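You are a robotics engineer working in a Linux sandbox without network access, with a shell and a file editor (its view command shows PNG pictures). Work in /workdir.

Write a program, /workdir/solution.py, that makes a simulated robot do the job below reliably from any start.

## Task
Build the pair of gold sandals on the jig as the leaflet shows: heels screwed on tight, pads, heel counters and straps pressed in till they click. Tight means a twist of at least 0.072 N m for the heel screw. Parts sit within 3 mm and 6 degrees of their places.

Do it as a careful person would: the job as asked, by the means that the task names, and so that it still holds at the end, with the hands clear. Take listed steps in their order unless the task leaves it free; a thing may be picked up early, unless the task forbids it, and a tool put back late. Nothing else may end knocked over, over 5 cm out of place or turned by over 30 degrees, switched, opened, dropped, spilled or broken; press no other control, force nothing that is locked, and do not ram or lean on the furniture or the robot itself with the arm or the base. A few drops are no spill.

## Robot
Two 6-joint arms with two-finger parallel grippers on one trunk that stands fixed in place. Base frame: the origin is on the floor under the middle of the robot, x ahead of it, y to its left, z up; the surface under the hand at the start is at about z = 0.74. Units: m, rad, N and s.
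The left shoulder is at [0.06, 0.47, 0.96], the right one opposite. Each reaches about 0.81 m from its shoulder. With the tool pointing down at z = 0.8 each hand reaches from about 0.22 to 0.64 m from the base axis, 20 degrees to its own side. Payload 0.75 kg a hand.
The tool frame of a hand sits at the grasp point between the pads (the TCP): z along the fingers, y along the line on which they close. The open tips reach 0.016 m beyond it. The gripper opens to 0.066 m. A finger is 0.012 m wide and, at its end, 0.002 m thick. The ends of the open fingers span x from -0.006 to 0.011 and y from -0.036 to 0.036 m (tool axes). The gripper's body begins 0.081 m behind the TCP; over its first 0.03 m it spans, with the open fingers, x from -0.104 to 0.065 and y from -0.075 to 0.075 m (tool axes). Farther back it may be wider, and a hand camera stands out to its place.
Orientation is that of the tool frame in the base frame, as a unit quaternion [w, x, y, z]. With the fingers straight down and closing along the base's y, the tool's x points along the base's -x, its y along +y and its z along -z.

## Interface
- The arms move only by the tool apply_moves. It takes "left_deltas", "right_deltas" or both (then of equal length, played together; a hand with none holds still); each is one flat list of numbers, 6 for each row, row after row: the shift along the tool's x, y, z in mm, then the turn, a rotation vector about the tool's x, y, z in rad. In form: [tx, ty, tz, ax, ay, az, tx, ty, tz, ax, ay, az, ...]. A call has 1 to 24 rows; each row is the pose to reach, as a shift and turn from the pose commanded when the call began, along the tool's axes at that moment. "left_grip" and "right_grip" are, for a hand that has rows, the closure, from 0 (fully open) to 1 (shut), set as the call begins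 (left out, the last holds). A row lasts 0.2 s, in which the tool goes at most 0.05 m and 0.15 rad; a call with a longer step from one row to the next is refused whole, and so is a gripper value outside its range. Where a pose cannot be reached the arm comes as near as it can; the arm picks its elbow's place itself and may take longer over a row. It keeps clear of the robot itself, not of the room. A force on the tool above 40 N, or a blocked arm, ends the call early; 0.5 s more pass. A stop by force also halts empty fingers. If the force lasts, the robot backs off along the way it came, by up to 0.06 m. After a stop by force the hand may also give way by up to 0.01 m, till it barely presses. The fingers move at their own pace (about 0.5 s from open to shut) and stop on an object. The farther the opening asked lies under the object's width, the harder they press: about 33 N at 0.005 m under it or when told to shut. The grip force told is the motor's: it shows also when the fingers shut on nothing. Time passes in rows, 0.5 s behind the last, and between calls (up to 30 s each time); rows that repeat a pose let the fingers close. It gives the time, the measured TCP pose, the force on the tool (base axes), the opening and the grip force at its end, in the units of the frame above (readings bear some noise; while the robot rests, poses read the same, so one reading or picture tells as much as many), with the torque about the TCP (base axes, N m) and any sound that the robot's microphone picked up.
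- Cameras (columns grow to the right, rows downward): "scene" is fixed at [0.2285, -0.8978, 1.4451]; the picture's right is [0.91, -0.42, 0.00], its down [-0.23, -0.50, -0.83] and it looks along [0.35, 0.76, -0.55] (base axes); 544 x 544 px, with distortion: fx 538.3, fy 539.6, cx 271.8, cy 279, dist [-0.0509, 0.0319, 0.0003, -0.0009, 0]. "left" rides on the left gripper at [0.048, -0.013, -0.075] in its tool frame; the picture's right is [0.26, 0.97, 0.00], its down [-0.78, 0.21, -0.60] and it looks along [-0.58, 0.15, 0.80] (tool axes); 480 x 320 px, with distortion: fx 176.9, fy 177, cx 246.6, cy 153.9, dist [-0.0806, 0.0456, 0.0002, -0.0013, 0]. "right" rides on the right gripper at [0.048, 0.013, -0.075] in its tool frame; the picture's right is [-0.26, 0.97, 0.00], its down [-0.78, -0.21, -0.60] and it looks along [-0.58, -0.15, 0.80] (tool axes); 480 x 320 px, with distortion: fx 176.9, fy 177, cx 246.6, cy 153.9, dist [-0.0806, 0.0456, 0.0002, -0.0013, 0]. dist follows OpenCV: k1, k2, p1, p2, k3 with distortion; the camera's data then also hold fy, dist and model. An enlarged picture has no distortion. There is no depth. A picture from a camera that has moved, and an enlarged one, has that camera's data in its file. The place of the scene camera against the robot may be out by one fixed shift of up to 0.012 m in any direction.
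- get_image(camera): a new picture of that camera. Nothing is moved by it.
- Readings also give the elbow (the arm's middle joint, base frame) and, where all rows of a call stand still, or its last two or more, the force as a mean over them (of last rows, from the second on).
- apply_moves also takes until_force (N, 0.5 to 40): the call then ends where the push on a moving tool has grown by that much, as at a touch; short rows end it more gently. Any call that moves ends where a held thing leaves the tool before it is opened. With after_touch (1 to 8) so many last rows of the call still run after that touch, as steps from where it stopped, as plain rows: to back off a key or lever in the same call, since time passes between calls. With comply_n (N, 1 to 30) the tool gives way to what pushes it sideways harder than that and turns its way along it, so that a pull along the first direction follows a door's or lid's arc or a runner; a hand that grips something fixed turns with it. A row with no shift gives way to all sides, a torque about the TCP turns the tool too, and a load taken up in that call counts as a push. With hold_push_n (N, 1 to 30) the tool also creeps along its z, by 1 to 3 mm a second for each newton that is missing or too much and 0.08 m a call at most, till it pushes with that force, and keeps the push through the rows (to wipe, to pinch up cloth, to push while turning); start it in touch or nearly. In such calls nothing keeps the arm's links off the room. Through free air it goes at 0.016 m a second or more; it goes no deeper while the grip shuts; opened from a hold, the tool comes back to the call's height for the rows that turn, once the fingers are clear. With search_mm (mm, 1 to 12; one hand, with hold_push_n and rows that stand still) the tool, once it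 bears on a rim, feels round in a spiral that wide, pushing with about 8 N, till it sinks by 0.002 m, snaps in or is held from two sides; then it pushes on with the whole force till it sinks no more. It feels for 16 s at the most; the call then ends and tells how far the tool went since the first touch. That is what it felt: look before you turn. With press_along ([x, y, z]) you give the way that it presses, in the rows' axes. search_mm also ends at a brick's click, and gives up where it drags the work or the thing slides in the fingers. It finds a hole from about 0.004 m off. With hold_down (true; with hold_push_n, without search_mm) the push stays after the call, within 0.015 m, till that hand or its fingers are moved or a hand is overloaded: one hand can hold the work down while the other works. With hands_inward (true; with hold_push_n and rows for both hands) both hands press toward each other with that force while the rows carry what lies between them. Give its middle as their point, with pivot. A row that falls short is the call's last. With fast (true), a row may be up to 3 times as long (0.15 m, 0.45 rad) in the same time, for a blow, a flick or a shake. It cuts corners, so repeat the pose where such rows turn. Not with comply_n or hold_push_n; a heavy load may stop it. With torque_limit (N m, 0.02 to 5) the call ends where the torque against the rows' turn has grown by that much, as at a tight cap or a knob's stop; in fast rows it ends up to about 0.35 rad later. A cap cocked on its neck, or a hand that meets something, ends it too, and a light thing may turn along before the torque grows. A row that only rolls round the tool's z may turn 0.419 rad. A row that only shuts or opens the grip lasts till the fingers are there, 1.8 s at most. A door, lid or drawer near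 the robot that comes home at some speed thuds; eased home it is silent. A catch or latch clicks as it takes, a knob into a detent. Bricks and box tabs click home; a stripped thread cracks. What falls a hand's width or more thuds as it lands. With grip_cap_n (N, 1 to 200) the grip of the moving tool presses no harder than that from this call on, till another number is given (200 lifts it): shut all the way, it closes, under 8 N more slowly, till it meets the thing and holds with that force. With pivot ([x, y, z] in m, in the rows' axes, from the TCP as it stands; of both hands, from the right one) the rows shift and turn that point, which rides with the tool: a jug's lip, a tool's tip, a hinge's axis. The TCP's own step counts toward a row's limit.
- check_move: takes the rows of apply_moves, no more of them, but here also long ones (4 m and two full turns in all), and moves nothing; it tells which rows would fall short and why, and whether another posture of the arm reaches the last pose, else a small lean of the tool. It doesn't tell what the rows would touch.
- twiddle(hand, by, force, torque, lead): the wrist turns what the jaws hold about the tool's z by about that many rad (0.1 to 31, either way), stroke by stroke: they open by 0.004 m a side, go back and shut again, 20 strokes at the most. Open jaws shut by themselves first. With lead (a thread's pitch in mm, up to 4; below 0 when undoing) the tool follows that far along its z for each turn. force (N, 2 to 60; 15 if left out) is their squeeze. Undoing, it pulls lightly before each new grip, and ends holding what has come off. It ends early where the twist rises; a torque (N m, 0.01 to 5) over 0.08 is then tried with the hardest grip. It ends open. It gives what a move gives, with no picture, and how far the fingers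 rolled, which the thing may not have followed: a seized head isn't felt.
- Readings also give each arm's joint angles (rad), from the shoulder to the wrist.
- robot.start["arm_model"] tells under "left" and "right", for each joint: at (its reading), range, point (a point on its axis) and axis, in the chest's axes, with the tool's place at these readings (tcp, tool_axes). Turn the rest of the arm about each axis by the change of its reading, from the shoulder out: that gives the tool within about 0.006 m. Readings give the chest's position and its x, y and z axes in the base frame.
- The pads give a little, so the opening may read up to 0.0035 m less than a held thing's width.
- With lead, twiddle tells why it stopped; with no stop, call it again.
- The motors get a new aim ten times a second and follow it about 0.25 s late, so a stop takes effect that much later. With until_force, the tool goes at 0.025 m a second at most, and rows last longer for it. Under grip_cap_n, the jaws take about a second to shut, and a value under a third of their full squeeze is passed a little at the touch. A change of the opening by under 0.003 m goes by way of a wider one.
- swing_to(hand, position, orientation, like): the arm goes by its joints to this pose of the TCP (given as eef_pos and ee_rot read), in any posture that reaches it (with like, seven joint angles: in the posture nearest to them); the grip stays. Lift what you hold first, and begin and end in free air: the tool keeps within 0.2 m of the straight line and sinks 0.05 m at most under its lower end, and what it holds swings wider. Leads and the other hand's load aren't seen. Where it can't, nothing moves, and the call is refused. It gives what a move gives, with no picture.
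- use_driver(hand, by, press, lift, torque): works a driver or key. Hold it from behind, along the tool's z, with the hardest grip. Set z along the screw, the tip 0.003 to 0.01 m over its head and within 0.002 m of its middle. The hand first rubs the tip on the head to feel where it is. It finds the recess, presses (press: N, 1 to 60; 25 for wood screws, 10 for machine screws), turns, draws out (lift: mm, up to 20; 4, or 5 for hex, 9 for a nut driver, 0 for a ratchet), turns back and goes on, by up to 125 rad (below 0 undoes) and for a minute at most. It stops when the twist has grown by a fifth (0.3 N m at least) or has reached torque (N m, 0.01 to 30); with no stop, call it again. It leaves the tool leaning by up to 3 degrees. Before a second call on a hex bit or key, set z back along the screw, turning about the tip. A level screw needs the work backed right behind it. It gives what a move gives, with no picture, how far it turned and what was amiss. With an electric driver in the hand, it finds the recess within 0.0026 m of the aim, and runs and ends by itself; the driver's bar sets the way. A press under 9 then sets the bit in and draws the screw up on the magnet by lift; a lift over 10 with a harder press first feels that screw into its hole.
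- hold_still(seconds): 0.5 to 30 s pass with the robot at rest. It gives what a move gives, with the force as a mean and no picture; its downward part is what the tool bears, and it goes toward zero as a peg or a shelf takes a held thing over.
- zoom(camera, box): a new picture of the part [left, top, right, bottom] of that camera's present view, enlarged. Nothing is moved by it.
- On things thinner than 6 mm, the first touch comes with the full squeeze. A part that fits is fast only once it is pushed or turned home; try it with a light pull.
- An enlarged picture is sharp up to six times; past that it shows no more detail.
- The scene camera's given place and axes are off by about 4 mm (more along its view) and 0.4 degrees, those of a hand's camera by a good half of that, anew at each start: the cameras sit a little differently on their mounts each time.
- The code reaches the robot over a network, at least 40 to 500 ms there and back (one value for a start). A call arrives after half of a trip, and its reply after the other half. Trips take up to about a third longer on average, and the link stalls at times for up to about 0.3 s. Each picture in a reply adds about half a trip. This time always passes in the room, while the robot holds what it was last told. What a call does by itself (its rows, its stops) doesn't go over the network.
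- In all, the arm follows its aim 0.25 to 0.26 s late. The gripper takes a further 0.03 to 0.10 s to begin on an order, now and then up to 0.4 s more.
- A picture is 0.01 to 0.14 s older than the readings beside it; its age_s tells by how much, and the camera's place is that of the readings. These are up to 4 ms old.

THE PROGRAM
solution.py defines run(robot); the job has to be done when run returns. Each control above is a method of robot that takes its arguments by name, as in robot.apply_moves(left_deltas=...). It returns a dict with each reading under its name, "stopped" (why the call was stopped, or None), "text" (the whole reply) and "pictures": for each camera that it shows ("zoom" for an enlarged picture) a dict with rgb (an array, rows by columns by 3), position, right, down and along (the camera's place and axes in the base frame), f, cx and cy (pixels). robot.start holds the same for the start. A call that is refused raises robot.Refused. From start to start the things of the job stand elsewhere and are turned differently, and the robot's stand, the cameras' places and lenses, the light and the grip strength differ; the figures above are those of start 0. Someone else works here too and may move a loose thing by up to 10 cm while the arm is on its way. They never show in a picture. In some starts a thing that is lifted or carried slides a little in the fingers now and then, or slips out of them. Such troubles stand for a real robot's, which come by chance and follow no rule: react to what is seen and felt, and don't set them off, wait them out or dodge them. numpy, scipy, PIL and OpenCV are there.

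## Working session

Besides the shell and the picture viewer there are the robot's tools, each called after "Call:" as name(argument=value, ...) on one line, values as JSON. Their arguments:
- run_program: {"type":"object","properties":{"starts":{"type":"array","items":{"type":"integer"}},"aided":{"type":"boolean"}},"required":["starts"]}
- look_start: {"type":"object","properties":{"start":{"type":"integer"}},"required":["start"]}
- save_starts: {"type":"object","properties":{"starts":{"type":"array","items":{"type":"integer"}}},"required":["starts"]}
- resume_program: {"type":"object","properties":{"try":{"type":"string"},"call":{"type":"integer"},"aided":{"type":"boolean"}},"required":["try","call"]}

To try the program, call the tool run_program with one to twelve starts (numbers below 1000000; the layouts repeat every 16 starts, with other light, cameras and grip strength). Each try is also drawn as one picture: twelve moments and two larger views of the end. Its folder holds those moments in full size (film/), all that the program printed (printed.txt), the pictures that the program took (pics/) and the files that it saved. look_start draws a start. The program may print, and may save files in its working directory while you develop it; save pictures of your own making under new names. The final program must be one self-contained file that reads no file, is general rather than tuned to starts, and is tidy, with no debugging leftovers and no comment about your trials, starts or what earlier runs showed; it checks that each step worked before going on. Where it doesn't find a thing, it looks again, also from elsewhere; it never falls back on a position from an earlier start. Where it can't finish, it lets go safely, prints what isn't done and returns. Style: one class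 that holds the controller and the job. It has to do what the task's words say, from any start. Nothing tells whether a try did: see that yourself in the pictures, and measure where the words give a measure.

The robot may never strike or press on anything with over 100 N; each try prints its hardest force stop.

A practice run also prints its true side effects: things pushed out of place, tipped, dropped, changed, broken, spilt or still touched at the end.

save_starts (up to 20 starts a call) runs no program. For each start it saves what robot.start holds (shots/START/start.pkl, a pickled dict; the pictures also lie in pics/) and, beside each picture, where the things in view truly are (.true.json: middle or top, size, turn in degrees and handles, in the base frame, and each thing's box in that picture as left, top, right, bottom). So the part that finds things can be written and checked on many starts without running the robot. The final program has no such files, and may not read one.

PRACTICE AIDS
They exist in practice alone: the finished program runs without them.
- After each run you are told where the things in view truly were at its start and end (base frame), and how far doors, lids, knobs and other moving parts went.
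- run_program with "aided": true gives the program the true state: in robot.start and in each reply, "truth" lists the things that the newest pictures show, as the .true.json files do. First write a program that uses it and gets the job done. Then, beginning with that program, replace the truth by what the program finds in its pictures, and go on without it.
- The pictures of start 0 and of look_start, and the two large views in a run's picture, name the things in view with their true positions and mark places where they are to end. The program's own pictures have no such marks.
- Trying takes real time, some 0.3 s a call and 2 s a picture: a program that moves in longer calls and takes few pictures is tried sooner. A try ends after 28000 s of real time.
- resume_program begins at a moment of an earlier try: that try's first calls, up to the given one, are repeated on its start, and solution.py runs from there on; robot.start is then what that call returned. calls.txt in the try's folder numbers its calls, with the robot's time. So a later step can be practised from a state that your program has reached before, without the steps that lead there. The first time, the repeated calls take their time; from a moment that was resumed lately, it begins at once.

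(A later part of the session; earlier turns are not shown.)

Call:
run_program(starts=[28,30,31,32,33,34,35,37,39,40,41,43], aided=true)

```text
start 28: the program ran to its end; ended at 6 s after 2 calls; force stops 0; side effects: none; picture: runs/057_start28/film.png
truly, at the start (base frame, m): block heel middle [0.408, 0.523, 0.765], turned -102.0 degrees; left sandal sole middle [0.505, 0.22, 0.775], turned -90.0 degrees; block heel middle [0.491, 0.504, 0.76], turned -157.0 degrees; right sandal sole middle [0.505, -0.14, 0.775], turned -90.0 degrees; heel pad middle [0.365, 0.325, 0.761], turned -90.0 degrees; heel counter middle [0.385, 0.389, 0.77], turned 150.0 degrees; wide strap middle [0.554, 0.32, 0.773], turned -88.0 degrees; bow strap middle [0.695, 0.362, 0.76], turned 166.0 degrees; heel screw middle [0.551, 0.535, 0.743], turned -16.0 degrees; heel pad middle [0.365, -0.245, 0.761], turned -90.0 degrees; heel counter middle [0.503, -0.256, 0.77], turned 105.0 degrees; wide strap middle [0.671, -0.329, 0.755], turned -20.0 degrees; bow strap middle [0.647, -0.232, 0.756], turned -23.0 degrees; sandal kit board middle [0.49, 0.04, 0.767], turned -90.0 degrees; sandal jig middle [0.505, 0.04, 0.756], turned -90.0 degrees
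truly, at the end (base frame, m): block heel middle [0.408, 0.523, 0.765], turned -102.0 degrees; left sandal sole middle [0.505, 0.22, 0.775], turned -90.0 degrees; block heel middle [0.491, 0.504, 0.76], turned -157.0 degrees; right sandal sole middle [0.505, -0.14, 0.775], turned -90.0 degrees; heel pad middle [0.365, 0.325, 0.761], turned -90.0 degrees; heel counter middle [0.385, 0.389, 0.77], turned 150.0 degrees; wide strap middle [0.554, 0.32, 0.773], turned -88.0 degrees; bow strap middle [0.695, 0.362, 0.76], turned 166.0 degrees; heel screw middle [0.551, 0.535, 0.743], turned -16.0 degrees; heel pad middle [0.365, -0.245, 0.761], turned -90.0 degrees; heel counter middle [0.503, -0.256, 0.77], turned 105.0 degrees; wide strap middle [0.671, -0.329, 0.755], turned -20.0 degrees; bow strap middle [0.647, -0.232, 0.756], turned -23.0 degrees; sandal kit board middle [0.49, 0.04, 0.767], turned -90.0 degrees; sandal jig middle [0.505, 0.04, 0.756], turned -90.0 degrees
^^^^^^^^^^^^^^^^^^^^^^^^^^^^^^^^^^^^^^^^^^
  File "/workdir/exp/built.py", line 1500, in note
    arm.joints, arm.gap = read_joints(arm.hand, reply), reply[arm.hand + "_finger_gap"]
                          ~~~~~~~~~~~^^^^^^^^^^^^^^^^^
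  File "/workdir/exp/built.py", line 784, in read_joints
    w, x, y, z = reply[hand + "_ee_rot"]
                 ~~~~~^^^^^^^^^^^^^^^^^^
KeyError: 'left_ee_rot'

left [('heel', ['left', 'right'])]  cpu 6 real 5

start 30: the program ran to its end; ended at 6 s after 2 calls; force stops 0; side effects: none; picture: runs/057_start30/film.png
truly, at the start (base frame, m): block heel middle [0.474, 0.218, 0.774], turned 41.0 degrees; left sandal sole middle [0.405, 0.12, 0.775], turned -90.0 degrees; block heel middle [0.524, 0.403, 0.765], turned -49.0 degrees; right sandal sole middle [0.405, -0.24, 0.775], turned -90.0 degrees; heel pad middle [0.265, 0.225, 0.761], turned -90.0 degrees; heel counter middle [0.412, 0.402, 0.76], turned 93.0 degrees; wide strap middle [0.211, 0.157, 0.754], turned 55.0 degrees; bow strap middle [0.295, 0.305, 0.769], turned -78.0 degrees; heel pad middle [0.265, -0.345, 0.761], turned -90.0 degrees; heel counter middle [0.243, -0.249, 0.77], turned 116.0 degrees; wide strap middle [0.435, -0.357, 0.773], turned -6.0 degrees; bow strap middle [0.589, -0.399, 0.747], turned 173.0 degrees; sandal jig middle [0.405, -0.06, 0.756], turned -90.0 degrees; sandal kit board middle [0.39, -0.06, 0.767], turned -90.0 degrees; sandal leaflet middle [0.703, -0.076, 0.873], turned -87.0 degrees; cross screwdriver middle [0.39, -0.438, 0.764], turned 0.0 degrees
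truly, at the end (base frame, m): block heel middle [0.474, 0.218, 0.774], turned 41.0 degrees; left sandal sole middle [0.405, 0.12, 0.775], turned -90.0 degrees; block heel middle [0.524, 0.403, 0.765], turned -49.0 degrees; right sandal sole middle [0.405, -0.24, 0.775], turned -90.0 degrees; heel pad middle [0.265, 0.225, 0.761], turned -90.0 degrees; heel counter middle [0.412, 0.402, 0.76], turned 93.0 degrees; wide strap middle [0.211, 0.157, 0.754], turned 55.0 degrees; bow strap middle [0.295, 0.305, 0.769], turned -78.0 degrees; heel pad middle [0.265, -0.345, 0.761], turned -90.0 degrees; heel counter middle [0.243, -0.249, 0.77], turned 116.0 degrees; wide strap middle [0.435, -0.357, 0.773], turned -6.0 degrees; bow strap middle [0.589, -0.399, 0.747], turned 173.0 degrees; sandal jig middle [0.405, -0.06, 0.756], turned -90.0 degrees; sandal kit board middle [0.39, -0.06, 0.767], turned -90.0 degrees; sandal leaflet middle [0.703, -0.076, 0.873], turned -87.0 degrees; cross screwdriver middle [0.39, -0.438, 0.764], turned 0.0 degrees
^^^^^^^^^^^^^^^^^^^^^^^^^^^^^^^^^^^^^^^^^^
  File "/workdir/exp/built.py", line 1500, in note
    arm.joints, arm.gap = read_joints(arm.hand, reply), reply[arm.hand + "_finger_gap"]
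                          ~~~~~~~~~~~^^^^^^^^^^^^^^^^^
  File "/workdir/exp/built.py", line 784, in read_joints
    w, x, y, z = reply[hand + "_ee_rot"]
                 ~~~~~^^^^^^^^^^^^^^^^^^
KeyError: 'left_ee_rot'

left [('heel', ['left', 'right'])]  cpu 6 real 6

start 31: the program ran to its end; ended at 6 s after 2 calls; force stops 0; side effects: none; picture: runs/057_start31/film.png
truly, at the start (base frame, m): block heel middle [0.466, 0.318, 0.774], turned -45.0 degrees; left sandal sole middle [0.555, 0.12, 0.775], turned -90.0 degrees; block heel middle [0.511, 0.434, 0.765], turned -163.0 degrees; right sandal sole middle [0.555, -0.24, 0.775], turned -90.0 degrees; heel pad middle [0.415, 0.225, 0.761], turned -90.0 degrees; heel counter middle [0.615, 0.3, 0.77], turned 103.0 degrees; wide strap middle [0.676, 0.41, 0.764], turned 161.0 degrees; bow strap middle [0.621, 0.191, 0.769], turned 5.0 degrees; heel pad middle [0.415, -0.345, 0.761], turned -90.0 degrees; heel counter middle [0.49, -0.345, 0.775], turned -90.0 degrees; wide strap middle [0.542, -0.33, 0.757], turned 82.0 degrees; bow strap middle [0.647, -0.374, 0.77], turned 1.0 degrees; sandal kit board middle [0.54, -0.06, 0.767], turned -90.0 degrees; sandal jig middle [0.555, -0.06, 0.756], turned -90.0 degrees; cross screwdriver middle [0.54, -0.438, 0.764], turned 0.0 degrees
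truly, at the end (base frame, m): block heel middle [0.466, 0.318, 0.774], turned -45.0 degrees; left sandal sole middle [0.555, 0.12, 0.775], turned -90.0 degrees; block heel middle [0.511, 0.434, 0.765], turned -163.0 degrees; right sandal sole middle [0.555, -0.24, 0.775], turned -90.0 degrees; heel pad middle [0.415, 0.225, 0.761], turned -90.0 degrees; heel counter middle [0.615, 0.3, 0.77], turned 103.0 degrees; wide strap middle [0.676, 0.41, 0.764], turned 161.0 degrees; bow strap middle [0.621, 0.191, 0.769], turned 5.0 degrees; heel screw middle [0.388, 0.001, 0.758], turned 131.0 degrees; heel pad middle [0.415, -0.345, 0.761], turned -90.0 degrees; heel counter middle [0.49, -0.345, 0.775], turned -90.0 degrees; wide strap middle [0.542, -0.33, 0.757], turned 82.0 degrees; bow strap middle [0.647, -0.374, 0.77], turned 1.0 degrees; sandal kit board middle [0.54, -0.06, 0.767], turned -90.0 degrees; sandal jig middle [0.555, -0.06, 0.756], turned -90.0 degrees; cross screwdriver middle [0.54, -0.438, 0.764], turned 0.0 degrees
^^^^^^^^^^^^^^^^^^^^^^^^^^^^^^^^^^^^^^^^^^
  File "/workdir/exp/built.py", line 1500, in note
    arm.joints, arm.gap = read_joints(arm.hand, reply), reply[arm.hand + "_finger_gap"]
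                          ~~~~~~~~~~~^^^^^^^^^^^^^^^^^
  File "/workdir/exp/built.py", line 784, in read_joints
    w, x, y, z = reply[hand + "_ee_rot"]
                 ~~~~~^^^^^^^^^^^^^^^^^^
KeyError: 'left_ee_rot'

left [('heel', ['left', 'right'])]  cpu 5 real 5

start 32: the program ran to its end; ended at 7 s after 2 calls; force stops 0; side effects: none; picture: runs/057_start32/film.png
truly, at the start (base frame, m): block heel middle [0.626, 0.349, 0.774], turned 47.0 degrees; left sandal sole middle [0.505, 0.12, 0.775], turned -90.0 degrees; block heel middle [0.478, 0.409, 0.765], turned 120.0 degrees; right sandal sole middle [0.505, -0.24, 0.775], turned -90.0 degrees; heel pad middle [0.365, 0.225, 0.761], turned -90.0 degrees; heel counter middle [0.384, 0.288, 0.77], turned 166.0 degrees; wide strap middle [0.571, 0.42, 0.764], turned 160.0 degrees; bow strap middle [0.667, 0.193, 0.753], turned -148.0 degrees; heel pad middle [0.365, -0.345, 0.761], turned -90.0 degrees; heel counter middle [0.326, -0.271, 0.769], turned 138.0 degrees; wide strap middle [0.589, -0.323, 0.773], turned -94.0 degrees; bow strap middle [0.74, -0.474, 0.747], turned 43.0 degrees; sandal kit board middle [0.49, -0.06, 0.767], turned -90.0 degrees; sandal jig middle [0.505, -0.06, 0.756], turned -90.0 degrees; red heater lead middle [0.64, 0.52, 0.743]
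truly, at the end (base frame, m): block heel middle [0.626, 0.349, 0.774], turned 47.0 degrees; left sandal sole middle [0.505, 0.12, 0.775], turned -90.0 degrees; block heel middle [0.478, 0.409, 0.765], turned 120.0 degrees; right sandal sole middle [0.505, -0.24, 0.775], turned -90.0 degrees; heel screw middle [0.58, 0.246, 0.758], turned 8.0 degrees; heel pad middle [0.365, 0.225, 0.761], turned -90.0 degrees; heel counter middle [0.384, 0.288, 0.77], turned 166.0 degrees; wide strap middle [0.571, 0.42, 0.764], turned 160.0 degrees; bow strap middle [0.667, 0.193, 0.753], turned -148.0 degrees; heel pad middle [0.365, -0.345, 0.761], turned -90.0 degrees; heel counter middle [0.326, -0.271, 0.769], turned 138.0 degrees; wide strap middle [0.589, -0.323, 0.773], turned -94.0 degrees; bow strap middle [0.74, -0.474, 0.747], turned 43.0 degrees; sandal kit board middle [0.49, -0.06, 0.767], turned -90.0 degrees; sandal jig middle [0.505, -0.06, 0.756], turned -90.0 degrees; red heater lead middle [0.64, 0.52, 0.743]
^^^^^^^^^^^^^^^^^^^^^^^^^^^^^^^^^^^^^^^^^^
  File "/workdir/exp/built.py", line 1500, in note
    arm.joints, arm.gap = read_joints(arm.hand, reply), reply[arm.hand + "_finger_gap"]
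                          ~~~~~~~~~~~^^^^^^^^^^^^^^^^^
  File "/workdir/exp/built.py", line 784, in read_joints
    w, x, y, z = reply[hand + "_ee_rot"]
                 ~~~~~^^^^^^^^^^^^^^^^^^
KeyError: 'left_ee_rot'

left [('heel', ['left', 'right'])]  cpu 6 real 6

start 33: the program ran to its end; ended at 6 s after 2 calls; force stops 0; side effects: none; picture: runs/057_start33/film.png
truly, at the start (base frame, m): block heel middle [0.718, 0.352, 0.765], turned -102.0 degrees; left sandal sole middle [0.455, 0.17, 0.775], turned -90.0 degrees; block heel middle [0.685, 0.257, 0.765], turned -169.0 degrees; right sandal sole middle [0.455, -0.19, 0.775], turned -90.0 degrees; heel pad middle [0.315, 0.275, 0.761], turned -90.0 degrees; heel counter middle [0.565, 0.297, 0.774], turned -74.0 degrees; wide strap middle [0.323, 0.336, 0.773], turned 129.0 degrees; bow strap middle [0.284, 0.167, 0.756], turned -65.0 degrees; heel screw middle [0.275, 0.043, 0.758], turned -159.0 degrees; heel pad middle [0.315, -0.295, 0.761], turned -90.0 degrees; heel counter middle [0.416, -0.273, 0.774], turned -114.0 degrees; wide strap middle [0.48, -0.295, 0.775], turned -90.0 degrees; bow strap middle [0.536, -0.327, 0.77], turned -168.0 degrees; sandal jig middle [0.455, -0.01, 0.756], turned -90.0 degrees; sandal kit board middle [0.44, -0.01, 0.767], turned -90.0 degrees; cross screwdriver middle [0.44, -0.388, 0.764], turned 0.0 degrees
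truly, at the end (base frame, m): block heel middle [0.718, 0.352, 0.765], turned -102.0 degrees; left sandal sole middle [0.455, 0.17, 0.775], turned -90.0 degrees; block heel middle [0.685, 0.257, 0.765], turned -169.0 degrees; right sandal sole middle [0.455, -0.19, 0.775], turned -90.0 degrees; heel screw middle [0.366, 0.225, 0.758], turned 177.0 degrees; heel pad middle [0.315, 0.275, 0.761], turned -90.0 degrees; heel counter middle [0.565, 0.297, 0.774], turned -74.0 degrees; wide strap middle [0.323, 0.336, 0.773], turned 129.0 degrees; bow strap middle [0.284, 0.167, 0.756], turned -65.0 degrees; heel screw middle [0.275, 0.043, 0.758], turned -159.0 degrees; heel pad middle [0.315, -0.295, 0.761], turned -90.0 degrees; heel counter middle [0.416, -0.273, 0.774], turned -114.0 degrees; wide strap middle [0.48, -0.295, 0.775], turned -90.0 degrees; bow strap middle [0.536, -0.327, 0.77], turned -168.0 degrees; sandal jig middle [0.455, -0.01, 0.756], turned -90.0 degrees; sandal kit board middle [0.44, -0.01, 0.767], turned -90.0 degrees
^^^^^^^^^^^^^^^^^^^^^^^^^^^^^^^^^^^^^^^^^^
  File "/workdir/exp/built.py", line 1500, in note
    arm.joints, arm.gap = read_joints(arm.hand, reply), reply[arm.hand + "_finger_gap"]
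                          ~~~~~~~~~~~^^^^^^^^^^^^^^^^^
  File "/workdir/exp/built.py", line 784, in read_joints
    w, x, y, z = reply[hand + "_ee_rot"]
                 ~~~~~^^^^^^^^^^^^^^^^^^
KeyError: 'left_ee_rot'

left [('heel', ['left', 'right'])]  cpu 6 real 5

start 34: the program ran to its end; ended at 6 s after 2 calls; force stops 0; side effects: none; picture: runs/057_start34/film.png
truly, at the start (base frame, m): block heel middle [0.519, 0.273, 0.774], turned 74.0 degrees; left sandal sole middle [0.455, 0.12, 0.775], turned -90.0 degrees; block heel middle [0.675, 0.286, 0.765], turned 104.0 degrees; right sandal sole middle [0.455, -0.24, 0.775], turned -90.0 degrees; heel screw middle [0.381, 0.46, 0.749], turned 172.0 degrees; heel pad middle [0.315, 0.225, 0.761], turned -90.0 degrees; heel counter middle [0.443, 0.275, 0.77], turned -120.0 degrees; wide strap middle [0.6, 0.401, 0.764], turned -121.0 degrees; bow strap middle [0.402, 0.372, 0.758], turned 65.0 degrees; heel pad middle [0.315, -0.345, 0.761], turned -90.0 degrees; heel counter middle [0.678, -0.392, 0.76], turned 83.0 degrees; wide strap middle [0.424, -0.34, 0.773], turned 106.0 degrees; bow strap middle [0.56, -0.324, 0.769], turned -15.0 degrees; sandal jig middle [0.455, -0.06, 0.756], turned -90.0 degrees; sandal kit board middle [0.44, -0.06, 0.767], turned -90.0 degrees; cross screwdriver middle [0.44, -0.438, 0.764], turned 0.0 degrees
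truly, at the end (base frame, m): block heel middle [0.519, 0.273, 0.774], turned 74.0 degrees; left sandal sole middle [0.455, 0.12, 0.775], turned -90.0 degrees; block heel middle [0.675, 0.286, 0.765], turned 104.0 degrees; right sandal sole middle [0.455, -0.24, 0.775], turned -90.0 degrees; heel screw middle [0.381, 0.46, 0.749], turned 172.0 degrees; heel pad middle [0.315, 0.225, 0.761], turned -90.0 degrees; heel counter middle [0.443, 0.275, 0.77], turned -120.0 degrees; wide strap middle [0.6, 0.401, 0.764], turned -121.0 degrees; bow strap middle [0.402, 0.372, 0.758], turned 65.0 degrees; heel pad middle [0.315, -0.345, 0.761], turned -90.0 degrees; heel counter middle [0.678, -0.392, 0.76], turned 83.0 degrees; wide strap middle [0.424, -0.34, 0.773], turned 106.0 degrees; bow strap middle [0.56, -0.324, 0.769], turned -15.0 degrees; sandal jig middle [0.455, -0.06, 0.756], turned -90.0 degrees; sandal kit board middle [0.44, -0.06, 0.767], turned -90.0 degrees; cross screwdriver middle [0.44, -0.438, 0.764], turned 0.0 degrees
^^^^^^^^^^^^^^^^^^^^^^^^^^^^^^^^^^^^^^^^^^
  File "/workdir/exp/built.py", line 1500, in note
    arm.joints, arm.gap = read_joints(arm.hand, reply), reply[arm.hand + "_finger_gap"]
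                          ~~~~~~~~~~~^^^^^^^^^^^^^^^^^
  File "/workdir/exp/built.py", line 784, in read_joints
    w, x, y, z = reply[hand + "_ee_rot"]
                 ~~~~~^^^^^^^^^^^^^^^^^^
KeyError: 'left_ee_rot'

left [('heel', ['left', 'right'])]  cpu 6 real 5

start 35: the program ran to its end; ended at 6 s after 2 calls; force stops 0; side effects: none; picture: runs/057_start35/film.png
truly, at the start (base frame, m): block heel middle [0.638, 0.436, 0.765], turned 118.0 degrees; left sandal sole middle [0.505, 0.12, 0.775], turned -90.0 degrees; block heel middle [0.557, 0.451, 0.765], turned -5.0 degrees; right sandal sole middle [0.505, -0.24, 0.775], turned -90.0 degrees; heel screw middle [0.523, 0.402, 0.749], turned 12.0 degrees; heel pad middle [0.365, 0.225, 0.761], turned -90.0 degrees; heel counter middle [0.393, 0.298, 0.77], turned -127.0 degrees; wide strap middle [0.61, 0.198, 0.773], turned 159.0 degrees; bow strap middle [0.319, 0.159, 0.755], turned 141.0 degrees; heel screw middle [0.571, 0.358, 0.758], turned -36.0 degrees; heel pad middle [0.365, -0.345, 0.761], turned -90.0 degrees; heel counter middle [0.333, -0.254, 0.77], turned -169.0 degrees; wide strap middle [0.702, -0.372, 0.764], turned 139.0 degrees; bow strap middle [0.625, -0.322, 0.769], turned 92.0 degrees; sandal kit board middle [0.49, -0.06, 0.767], turned -90.0 degrees; sandal jig middle [0.505, -0.06, 0.756], turned -90.0 degrees
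truly, at the end (base frame, m): block heel middle [0.638, 0.436, 0.765], turned 118.0 degrees; left sandal sole middle [0.505, 0.12, 0.775], turned -90.0 degrees; block heel middle [0.557, 0.451, 0.765], turned -5.0 degrees; right sandal sole middle [0.505, -0.24, 0.775], turned -90.0 degrees; heel screw middle [0.523, 0.402, 0.749], turned 12.0 degrees; heel pad middle [0.365, 0.225, 0.761], turned -90.0 degrees; heel counter middle [0.393, 0.298, 0.77], turned -127.0 degrees; wide strap middle [0.61, 0.198, 0.773], turned 159.0 degrees; bow strap middle [0.319, 0.159, 0.755], turned 141.0 degrees; heel screw middle [0.571, 0.358, 0.758], turned -36.0 degrees; heel pad middle [0.365, -0.345, 0.761], turned -90.0 degrees; heel counter middle [0.333, -0.254, 0.77], turned -169.0 degrees; wide strap middle [0.702, -0.372, 0.764], turned 139.0 degrees; bow strap middle [0.625, -0.322, 0.769], turned 92.0 degrees; sandal kit board middle [0.49, -0.06, 0.767], turned -90.0 degrees; sandal jig middle [0.505, -0.06, 0.756], turned -90.0 degrees
^^^^^^^^^^^^^^^^^^^^^^^^^^^^^^^^^^^^^^^^^^
  File "/workdir/exp/built.py", line 1500, in note
    arm.joints, arm.gap = read_joints(arm.hand, reply), reply[arm.hand + "_finger_gap"]
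                          ~~~~~~~~~~~^^^^^^^^^^^^^^^^^
  File "/workdir/exp/built.py", line 784, in read_joints
    w, x, y, z = reply[hand + "_ee_rot"]
                 ~~~~~^^^^^^^^^^^^^^^^^^
KeyError: 'left_ee_rot'

left [('heel', ['left', 'right'])]  cpu 5 real 5

start 37: the program ran to its end; ended at 5 s after 2 calls; force stops 0; side effects: none; picture: runs/057_start37/film.png
truly, at the start (base frame, m): block heel middle [0.635, 0.361, 0.765], turned 98.0 degrees; left sandal sole middle [0.555, 0.07, 0.775], turned -90.0 degrees; block heel middle [0.431, 0.237, 0.774], turned -65.0 degrees; right sandal sole middle [0.555, -0.29, 0.775], turned -90.0 degrees; heel screw middle [0.609, 0.296, 0.758], turned -1.0 degrees; heel pad middle [0.415, 0.175, 0.761], turned -90.0 degrees; heel counter middle [0.687, 0.162, 0.77], turned -90.0 degrees; wide strap middle [0.759, 0.269, 0.764], turned -158.0 degrees; bow strap middle [0.448, 0.332, 0.76], turned 29.0 degrees; heel screw middle [0.578, 0.288, 0.758], turned -132.0 degrees; heel pad middle [0.415, -0.395, 0.761], turned -90.0 degrees; heel counter middle [0.768, -0.39, 0.76], turned 62.0 degrees; wide strap middle [0.547, -0.407, 0.773], turned 64.0 degrees; bow strap middle [0.66, -0.395, 0.771], turned -90.0 degrees; sandal kit board middle [0.54, -0.11, 0.767], turned -90.0 degrees; sandal jig middle [0.555, -0.11, 0.756], turned -90.0 degrees
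truly, at the end (base frame, m): block heel middle [0.635, 0.361, 0.765], turned 98.0 degrees; left sandal sole middle [0.555, 0.07, 0.775], turned -90.0 degrees; block heel middle [0.431, 0.237, 0.774], turned -65.0 degrees; right sandal sole middle [0.555, -0.29, 0.775], turned -90.0 degrees; heel screw middle [0.609, 0.296, 0.758], turned -1.0 degrees; heel pad middle [0.415, 0.175, 0.761], turned -90.0 degrees; heel counter middle [0.687, 0.162, 0.77], turned -90.0 degrees; wide strap middle [0.759, 0.269, 0.764], turned -158.0 degrees; bow strap middle [0.448, 0.332, 0.76], turned 29.0 degrees; heel screw middle [0.578, 0.288, 0.758], turned -132.0 degrees; heel pad middle [0.415, -0.395, 0.761], turned -90.0 degrees; heel counter middle [0.768, -0.39, 0.76], turned 62.0 degrees; wide strap middle [0.547, -0.407, 0.773], turned 64.0 degrees; bow strap middle [0.66, -0.395, 0.771], turned -90.0 degrees; sandal kit board middle [0.54, -0.11, 0.767], turned -90.0 degrees; sandal jig middle [0.555, -0.11, 0.756], turned -90.0 degrees
^^^^^^^^^^^^^^^^^^^^^^^^^^^^^^^^^^^^^^^^^^
  File "/workdir/exp/built.py", line 1500, in note
    arm.joints, arm.gap = read_joints(arm.hand, reply), reply[arm.hand + "_finger_gap"]
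                          ~~~~~~~~~~~^^^^^^^^^^^^^^^^^
  File "/workdir/exp/built.py", line 784, in read_joints
    w, x, y, z = reply[hand + "_ee_rot"]
                 ~~~~~^^^^^^^^^^^^^^^^^^
KeyError: 'left_ee_rot'

left [('heel', ['left', 'right'])]  cpu 6 real 5

start 39: the program ran to its end; ended at 6 s after 2 calls; force stops 0; side effects: none; picture: runs/057_start39/film.png
truly, at the start (base frame, m): block heel middle [0.716, 0.207, 0.765], turned -155.0 degrees; left sandal sole middle [0.455, 0.07, 0.775], turned -90.0 degrees; block heel middle [0.394, 0.42, 0.765], turned 56.0 degrees; right sandal sole middle [0.455, -0.29, 0.775], turned -90.0 degrees; heel screw middle [0.59, 0.277, 0.758], turned 160.0 degrees; heel pad middle [0.315, 0.175, 0.761], turned -90.0 degrees; heel counter middle [0.648, 0.164, 0.761], turned -109.0 degrees; wide strap middle [0.327, 0.292, 0.773], turned -157.0 degrees; bow strap middle [0.346, 0.233, 0.769], turned 157.0 degrees; heel screw middle [0.533, 0.414, 0.749], turned -156.0 degrees; heel pad middle [0.315, -0.395, 0.761], turned -90.0 degrees; heel counter middle [0.293, -0.317, 0.77], turned 88.0 degrees; wide strap middle [0.635, -0.441, 0.751], turned -103.0 degrees; bow strap middle [0.488, -0.417, 0.77], turned 57.0 degrees; sandal jig middle [0.455, -0.11, 0.756], turned -90.0 degrees; sandal kit board middle [0.44, -0.11, 0.767], turned -90.0 degrees
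truly, at the end (base frame, m): block heel middle [0.716, 0.207, 0.765], turned -155.0 degrees; left sandal sole middle [0.455, 0.07, 0.775], turned -90.0 degrees; block heel middle [0.394, 0.42, 0.765], turned 56.0 degrees; right sandal sole middle [0.455, -0.29, 0.775], turned -90.0 degrees; heel screw middle [0.59, 0.277, 0.758], turned 160.0 degrees; heel pad middle [0.315, 0.175, 0.761], turned -90.0 degrees; heel counter middle [0.648, 0.164, 0.761], turned -109.0 degrees; wide strap middle [0.327, 0.292, 0.773], turned -157.0 degrees; bow strap middle [0.346, 0.233, 0.769], turned 157.0 degrees; heel screw middle [0.533, 0.414, 0.749], turned -156.0 degrees; heel pad middle [0.315, -0.395, 0.761], turned -90.0 degrees; heel counter middle [0.293, -0.317, 0.77], turned 88.0 degrees; wide strap middle [0.635, -0.441, 0.751], turned -103.0 degrees; bow strap middle [0.488, -0.417, 0.77], turned 57.0 degrees; sandal jig middle [0.455, -0.11, 0.756], turned -90.0 degrees; sandal kit board middle [0.44, -0.11, 0.767], turned -90.0 degrees
^^^^^^^^^^^^^^^^^^^^^^^^^^^^^^^^^^^^^^^^^^
  File "/workdir/exp/built.py", line 1500, in note
    arm.joints, arm.gap = read_joints(arm.hand, reply), reply[arm.hand + "_finger_gap"]
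                          ~~~~~~~~~~~^^^^^^^^^^^^^^^^^
  File "/workdir/exp/built.py", line 784, in read_joints
    w, x, y, z = reply[hand + "_ee_rot"]
                 ~~~~~^^^^^^^^^^^^^^^^^^
KeyError: 'left_ee_rot'

left [('heel', ['left', 'right'])]  cpu 6 real 5

start 40: the program ran to its end; ended at 6 s after 2 calls; force stops 0; side effects: none; picture: runs/057_start40/film.png
truly, at the start (base frame, m): block heel middle [0.509, 0.329, 0.774], turned 80.0 degrees; left sandal sole middle [0.505, 0.12, 0.775], turned -90.0 degrees; block heel middle [0.715, 0.194, 0.761], turned 141.0 degrees; right sandal sole middle [0.505, -0.24, 0.775], turned -90.0 degrees; heel screw middle [0.296, 0.099, 0.749], turned -47.0 degrees; heel pad middle [0.365, 0.225, 0.761], turned -90.0 degrees; heel counter middle [0.55, 0.212, 0.774], turned -36.0 degrees; wide strap middle [0.698, 0.353, 0.748], turned -126.0 degrees; bow strap middle [0.412, 0.336, 0.769], turned 49.0 degrees; heel screw middle [0.472, 0.385, 0.749], turned -125.0 degrees; heel pad middle [0.365, -0.345, 0.761], turned -90.0 degrees; heel counter middle [0.334, -0.429, 0.77], turned -113.0 degrees; wide strap middle [0.549, -0.366, 0.774], turned 5.0 degrees; bow strap middle [0.661, -0.451, 0.753], turned -178.0 degrees; sandal kit board middle [0.49, -0.06, 0.767], turned -90.0 degrees; sandal jig middle [0.505, -0.06, 0.756], turned -90.0 degrees
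truly, at the end (base frame, m): block heel middle [0.509, 0.329, 0.774], turned 80.0 degrees; left sandal sole middle [0.505, 0.12, 0.775], turned -90.0 degrees; block heel middle [0.715, 0.194, 0.761], turned 141.0 degrees; right sandal sole middle [0.505, -0.24, 0.775], turned -90.0 degrees; heel screw middle [0.296, 0.099, 0.749], turned -47.0 degrees; heel pad middle [0.365, 0.225, 0.761], turned -90.0 degrees; heel counter middle [0.55, 0.212, 0.774], turned -36.0 degrees; wide strap middle [0.698, 0.353, 0.748], turned -126.0 degrees; bow strap middle [0.412, 0.336, 0.769], turned 49.0 degrees; heel screw middle [0.472, 0.385, 0.749], turned -125.0 degrees; heel pad middle [0.365, -0.345, 0.761], turned -90.0 degrees; heel counter middle [0.334, -0.429, 0.77], turned -113.0 degrees; wide strap middle [0.549, -0.366, 0.774], turned 5.0 degrees; bow strap middle [0.661, -0.451, 0.753], turned -178.0 degrees; sandal kit board middle [0.49, -0.06, 0.767], turned -90.0 degrees; sandal jig middle [0.505, -0.06, 0.756], turned -90.0 degrees
^^^^^^^^^^^^^^^^^^^^^^^^^^^^^^^^^^^^^^^^^^
  File "/workdir/exp/built.py", line 1500, in note
    arm.joints, arm.gap = read_joints(arm.hand, reply), reply[arm.hand + "_finger_gap"]
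                          ~~~~~~~~~~~^^^^^^^^^^^^^^^^^
  File "/workdir/exp/built.py", line 784, in read_joints
    w, x, y, z = reply[hand + "_ee_rot"]
                 ~~~~~^^^^^^^^^^^^^^^^^^
KeyError: 'left_ee_rot'

left [('heel', ['left', 'right'])]  cpu 5 real 4

start 41: the program ran to its end; ended at 5 s after 2 calls; force stops 0; side effects: none; picture: runs/057_start41/film.png
truly, at the start (base frame, m): block heel middle [0.59, 0.418, 0.76], turned 179.0 degrees; left sandal sole middle [0.455, 0.12, 0.775], turned -90.0 degrees; block heel middle [0.682, 0.217, 0.765], turned 72.0 degrees; right sandal sole middle [0.455, -0.24, 0.775], turned -90.0 degrees; heel screw middle [0.3, 0.156, 0.758], turned 115.0 degrees; heel pad middle [0.315, 0.225, 0.761], turned -90.0 degrees; heel counter middle [0.36, 0.44, 0.76], turned -147.0 degrees; wide strap middle [0.538, 0.21, 0.76], turned -61.0 degrees; bow strap middle [0.531, 0.401, 0.76], turned 86.0 degrees; heel screw middle [0.282, 0.326, 0.758], turned 28.0 degrees; heel pad middle [0.315, -0.345, 0.761], turned -90.0 degrees; heel counter middle [0.583, -0.418, 0.77], turned -94.0 degrees; wide strap middle [0.48, -0.345, 0.775], turned -90.0 degrees; bow strap middle [0.609, -0.365, 0.753], turned 11.0 degrees; sandal jig middle [0.455, -0.06, 0.756], turned -90.0 degrees; sandal kit board middle [0.44, -0.06, 0.767], turned -90.0 degrees
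truly, at the end (base frame, m): block heel middle [0.59, 0.418, 0.76], turned 179.0 degrees; left sandal sole middle [0.455, 0.12, 0.775], turned -90.0 degrees; block heel middle [0.682, 0.217, 0.765], turned 72.0 degrees; right sandal sole middle [0.455, -0.24, 0.775], turned -90.0 degrees; heel screw middle [0.3, 0.156, 0.758], turned 115.0 degrees; heel pad middle [0.315, 0.225, 0.761], turned -90.0 degrees; heel counter middle [0.36, 0.44, 0.76], turned -147.0 degrees; wide strap middle [0.538, 0.21, 0.76], turned -61.0 degrees; bow strap middle [0.531, 0.401, 0.76], turned 86.0 degrees; heel screw middle [0.282, 0.326, 0.758], turned 28.0 degrees; heel pad middle [0.315, -0.345, 0.761], turned -90.0 degrees; heel counter middle [0.583, -0.418, 0.77], turned -94.0 degrees; wide strap middle [0.48, -0.345, 0.775], turned -90.0 degrees; bow strap middle [0.609, -0.365, 0.753], turned 11.0 degrees; sandal jig middle [0.455, -0.06, 0.756], turned -90.0 degrees; sandal kit board middle [0.44, -0.06, 0.767], turned -90.0 degrees
^^^^^^^^^^^^^^^^^^^^^^^^^^^^^^^^^^^^^^^^^^
  File "/workdir/exp/built.py", line 1500, in note
    arm.joints, arm.gap = read_joints(arm.hand, reply), reply[arm.hand + "_finger_gap"]
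                          ~~~~~~~~~~~^^^^^^^^^^^^^^^^^
  File "/workdir/exp/built.py", line 784, in read_joints
    w, x, y, z = reply[hand + "_ee_rot"]
                 ~~~~~^^^^^^^^^^^^^^^^^^
KeyError: 'left_ee_rot'

left [('heel', ['left', 'right'])]  cpu 5 real 5

start 43: the program ran to its end; ended at 5 s after 2 calls; force stops 0; side effects: none; picture: runs/057_start43/film.png
truly, at the start (base frame, m): block heel middle [0.412, 0.444, 0.765], turned -4.0 degrees; left sandal sole middle [0.505, 0.12, 0.775], turned -90.0 degrees; block heel middle [0.718, 0.243, 0.761], turned 45.0 degrees; right sandal sole middle [0.505, -0.24, 0.775], turned -90.0 degrees; heel screw middle [0.409, 0.181, 0.758], turned -120.0 degrees; heel pad middle [0.365, 0.225, 0.761], turned -90.0 degrees; heel counter middle [0.388, 0.314, 0.77], turned -60.0 degrees; wide strap middle [0.651, 0.401, 0.764], turned -80.0 degrees; bow strap middle [0.322, 0.266, 0.755], turned 91.0 degrees; heel screw middle [0.302, 0.113, 0.749], turned -92.0 degrees; heel pad middle [0.365, -0.345, 0.761], turned -90.0 degrees; heel counter middle [0.464, -0.352, 0.775], turned -86.0 degrees; wide strap middle [0.627, -0.338, 0.773], turned -79.0 degrees; bow strap middle [0.694, -0.35, 0.76], turned -54.0 degrees; sandal kit board middle [0.49, -0.06, 0.767], turned -90.0 degrees; sandal jig middle [0.505, -0.06, 0.756], turned -90.0 degrees
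truly, at the end (base frame, m): block heel middle [0.412, 0.444, 0.765], turned -4.0 degrees; left sandal sole middle [0.505, 0.12, 0.775], turned -90.0 degrees; block heel middle [0.718, 0.243, 0.761], turned 45.0 degrees; right sandal sole middle [0.505, -0.24, 0.775], turned -90.0 degrees; heel screw middle [0.409, 0.181, 0.758], turned -120.0 degrees; heel pad middle [0.365, 0.225, 0.761], turned -90.0 degrees; heel counter middle [0.388, 0.314, 0.77], turned -60.0 degrees; wide strap middle [0.651, 0.401, 0.764], turned -80.0 degrees; bow strap middle [0.322, 0.266, 0.755], turned 91.0 degrees; heel screw middle [0.302, 0.113, 0.749], turned -92.0 degrees; heel pad middle [0.365, -0.345, 0.761], turned -90.0 degrees; heel counter middle [0.464, -0.352, 0.775], turned -86.0 degrees; wide strap middle [0.627, -0.338, 0.773], turned -79.0 degrees; bow strap middle [0.694, -0.35, 0.76], turned -54.0 degrees; sandal kit board middle [0.49, -0.06, 0.767], turned -90.0 degrees; sandal jig middle [0.505, -0.06, 0.756], turned -90.0 degrees
^^^^^^^^^^^^^^^^^^^^^^^^^^^^^^^^^^^^^^^^^^
  File "/workdir/exp/built.py", line 1500, in note
    arm.joints, arm.gap = read_joints(arm.hand, reply), reply[arm.hand + "_finger_gap"]
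                          ~~~~~~~~~~~^^^^^^^^^^^^^^^^^
  File "/workdir/exp/built.py", line 784, in read_joints
    w, x, y, z = reply[hand + "_ee_rot"]
                 ~~~~~^^^^^^^^^^^^^^^^^^
KeyError: 'left_ee_rot'

left [('heel', ['left', 'right'])]  cpu 5 real 5
```

```bash
cd /workdir && ls src exp tools && wc -l src/* && grep -n "zoom" src/*.py
```

```text
exp:
__pycache__
built.py
collect.py
cross.py
dev.py
drift.py
drops.py
dry.py
fing.py
fitdrv.py
fr.py
go.py
ident.py
ident2.py
ident3.py
kcal.py
kcal2.py
kin0.py
lab.py
lg.py
m_board.py
m_board2.py
m_board3.py
m_fing.py
m_parts.py
off.py
ortho.py
pixc.py
reach.py
see6.py
see6b.py
t.py
t1.py
tq.py
trk.py
u.py
x1.py
x2.py
x3.py
x4.py
x5.py
x6.py
x7.py
x8.py
x_step.py

src:
__pycache__
a_geom.py
b_mesh.py
c_models.py
d_vision.py
e_arm.py
f_plan.py
g_find.py
j_core.py
k_see.py
l_choose.py
m_handle.py

tools:
__pycache__
build.py
ed.py
l.sh
mont.py
      0 src/__pycache__
     80 src/a_geom.py
    165 src/b_mesh.py
    193 src/c_models.py
    264 src/d_vision.py
    145 src/e_arm.py
    302 src/f_plan.py
    242 src/g_find.py
    319 src/j_core.py
    242 src/k_see.py
     90 src/l_choose.py
    395 src/m_handle.py
   2437 totalwc: src/__pycache__: Is a directory
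```

```bash
cd /workdir && wc -l tmp/drops1.txt && grep -c inf tmp/drops1.txt; grep inf tmp/drops1.txt | head -80; ps aux | grep python | head
```

```text
57 tmp/drops1.txt
3
sole 5 left [94. 47. 38.] [ 0.3 -0.   0.9] inf 0 pick inf
screw 15 left [  8. 236.  13.] [ 1.  -0.2  0.1] inf 0 pick 0.6
screw 6 left [-0. 23. 21.] [-1.  -0.2  0.1] inf 0 pick inf
agent    11980  0.0  0.0   4320  2640 ?        S    03:05   0:00 grep python
```

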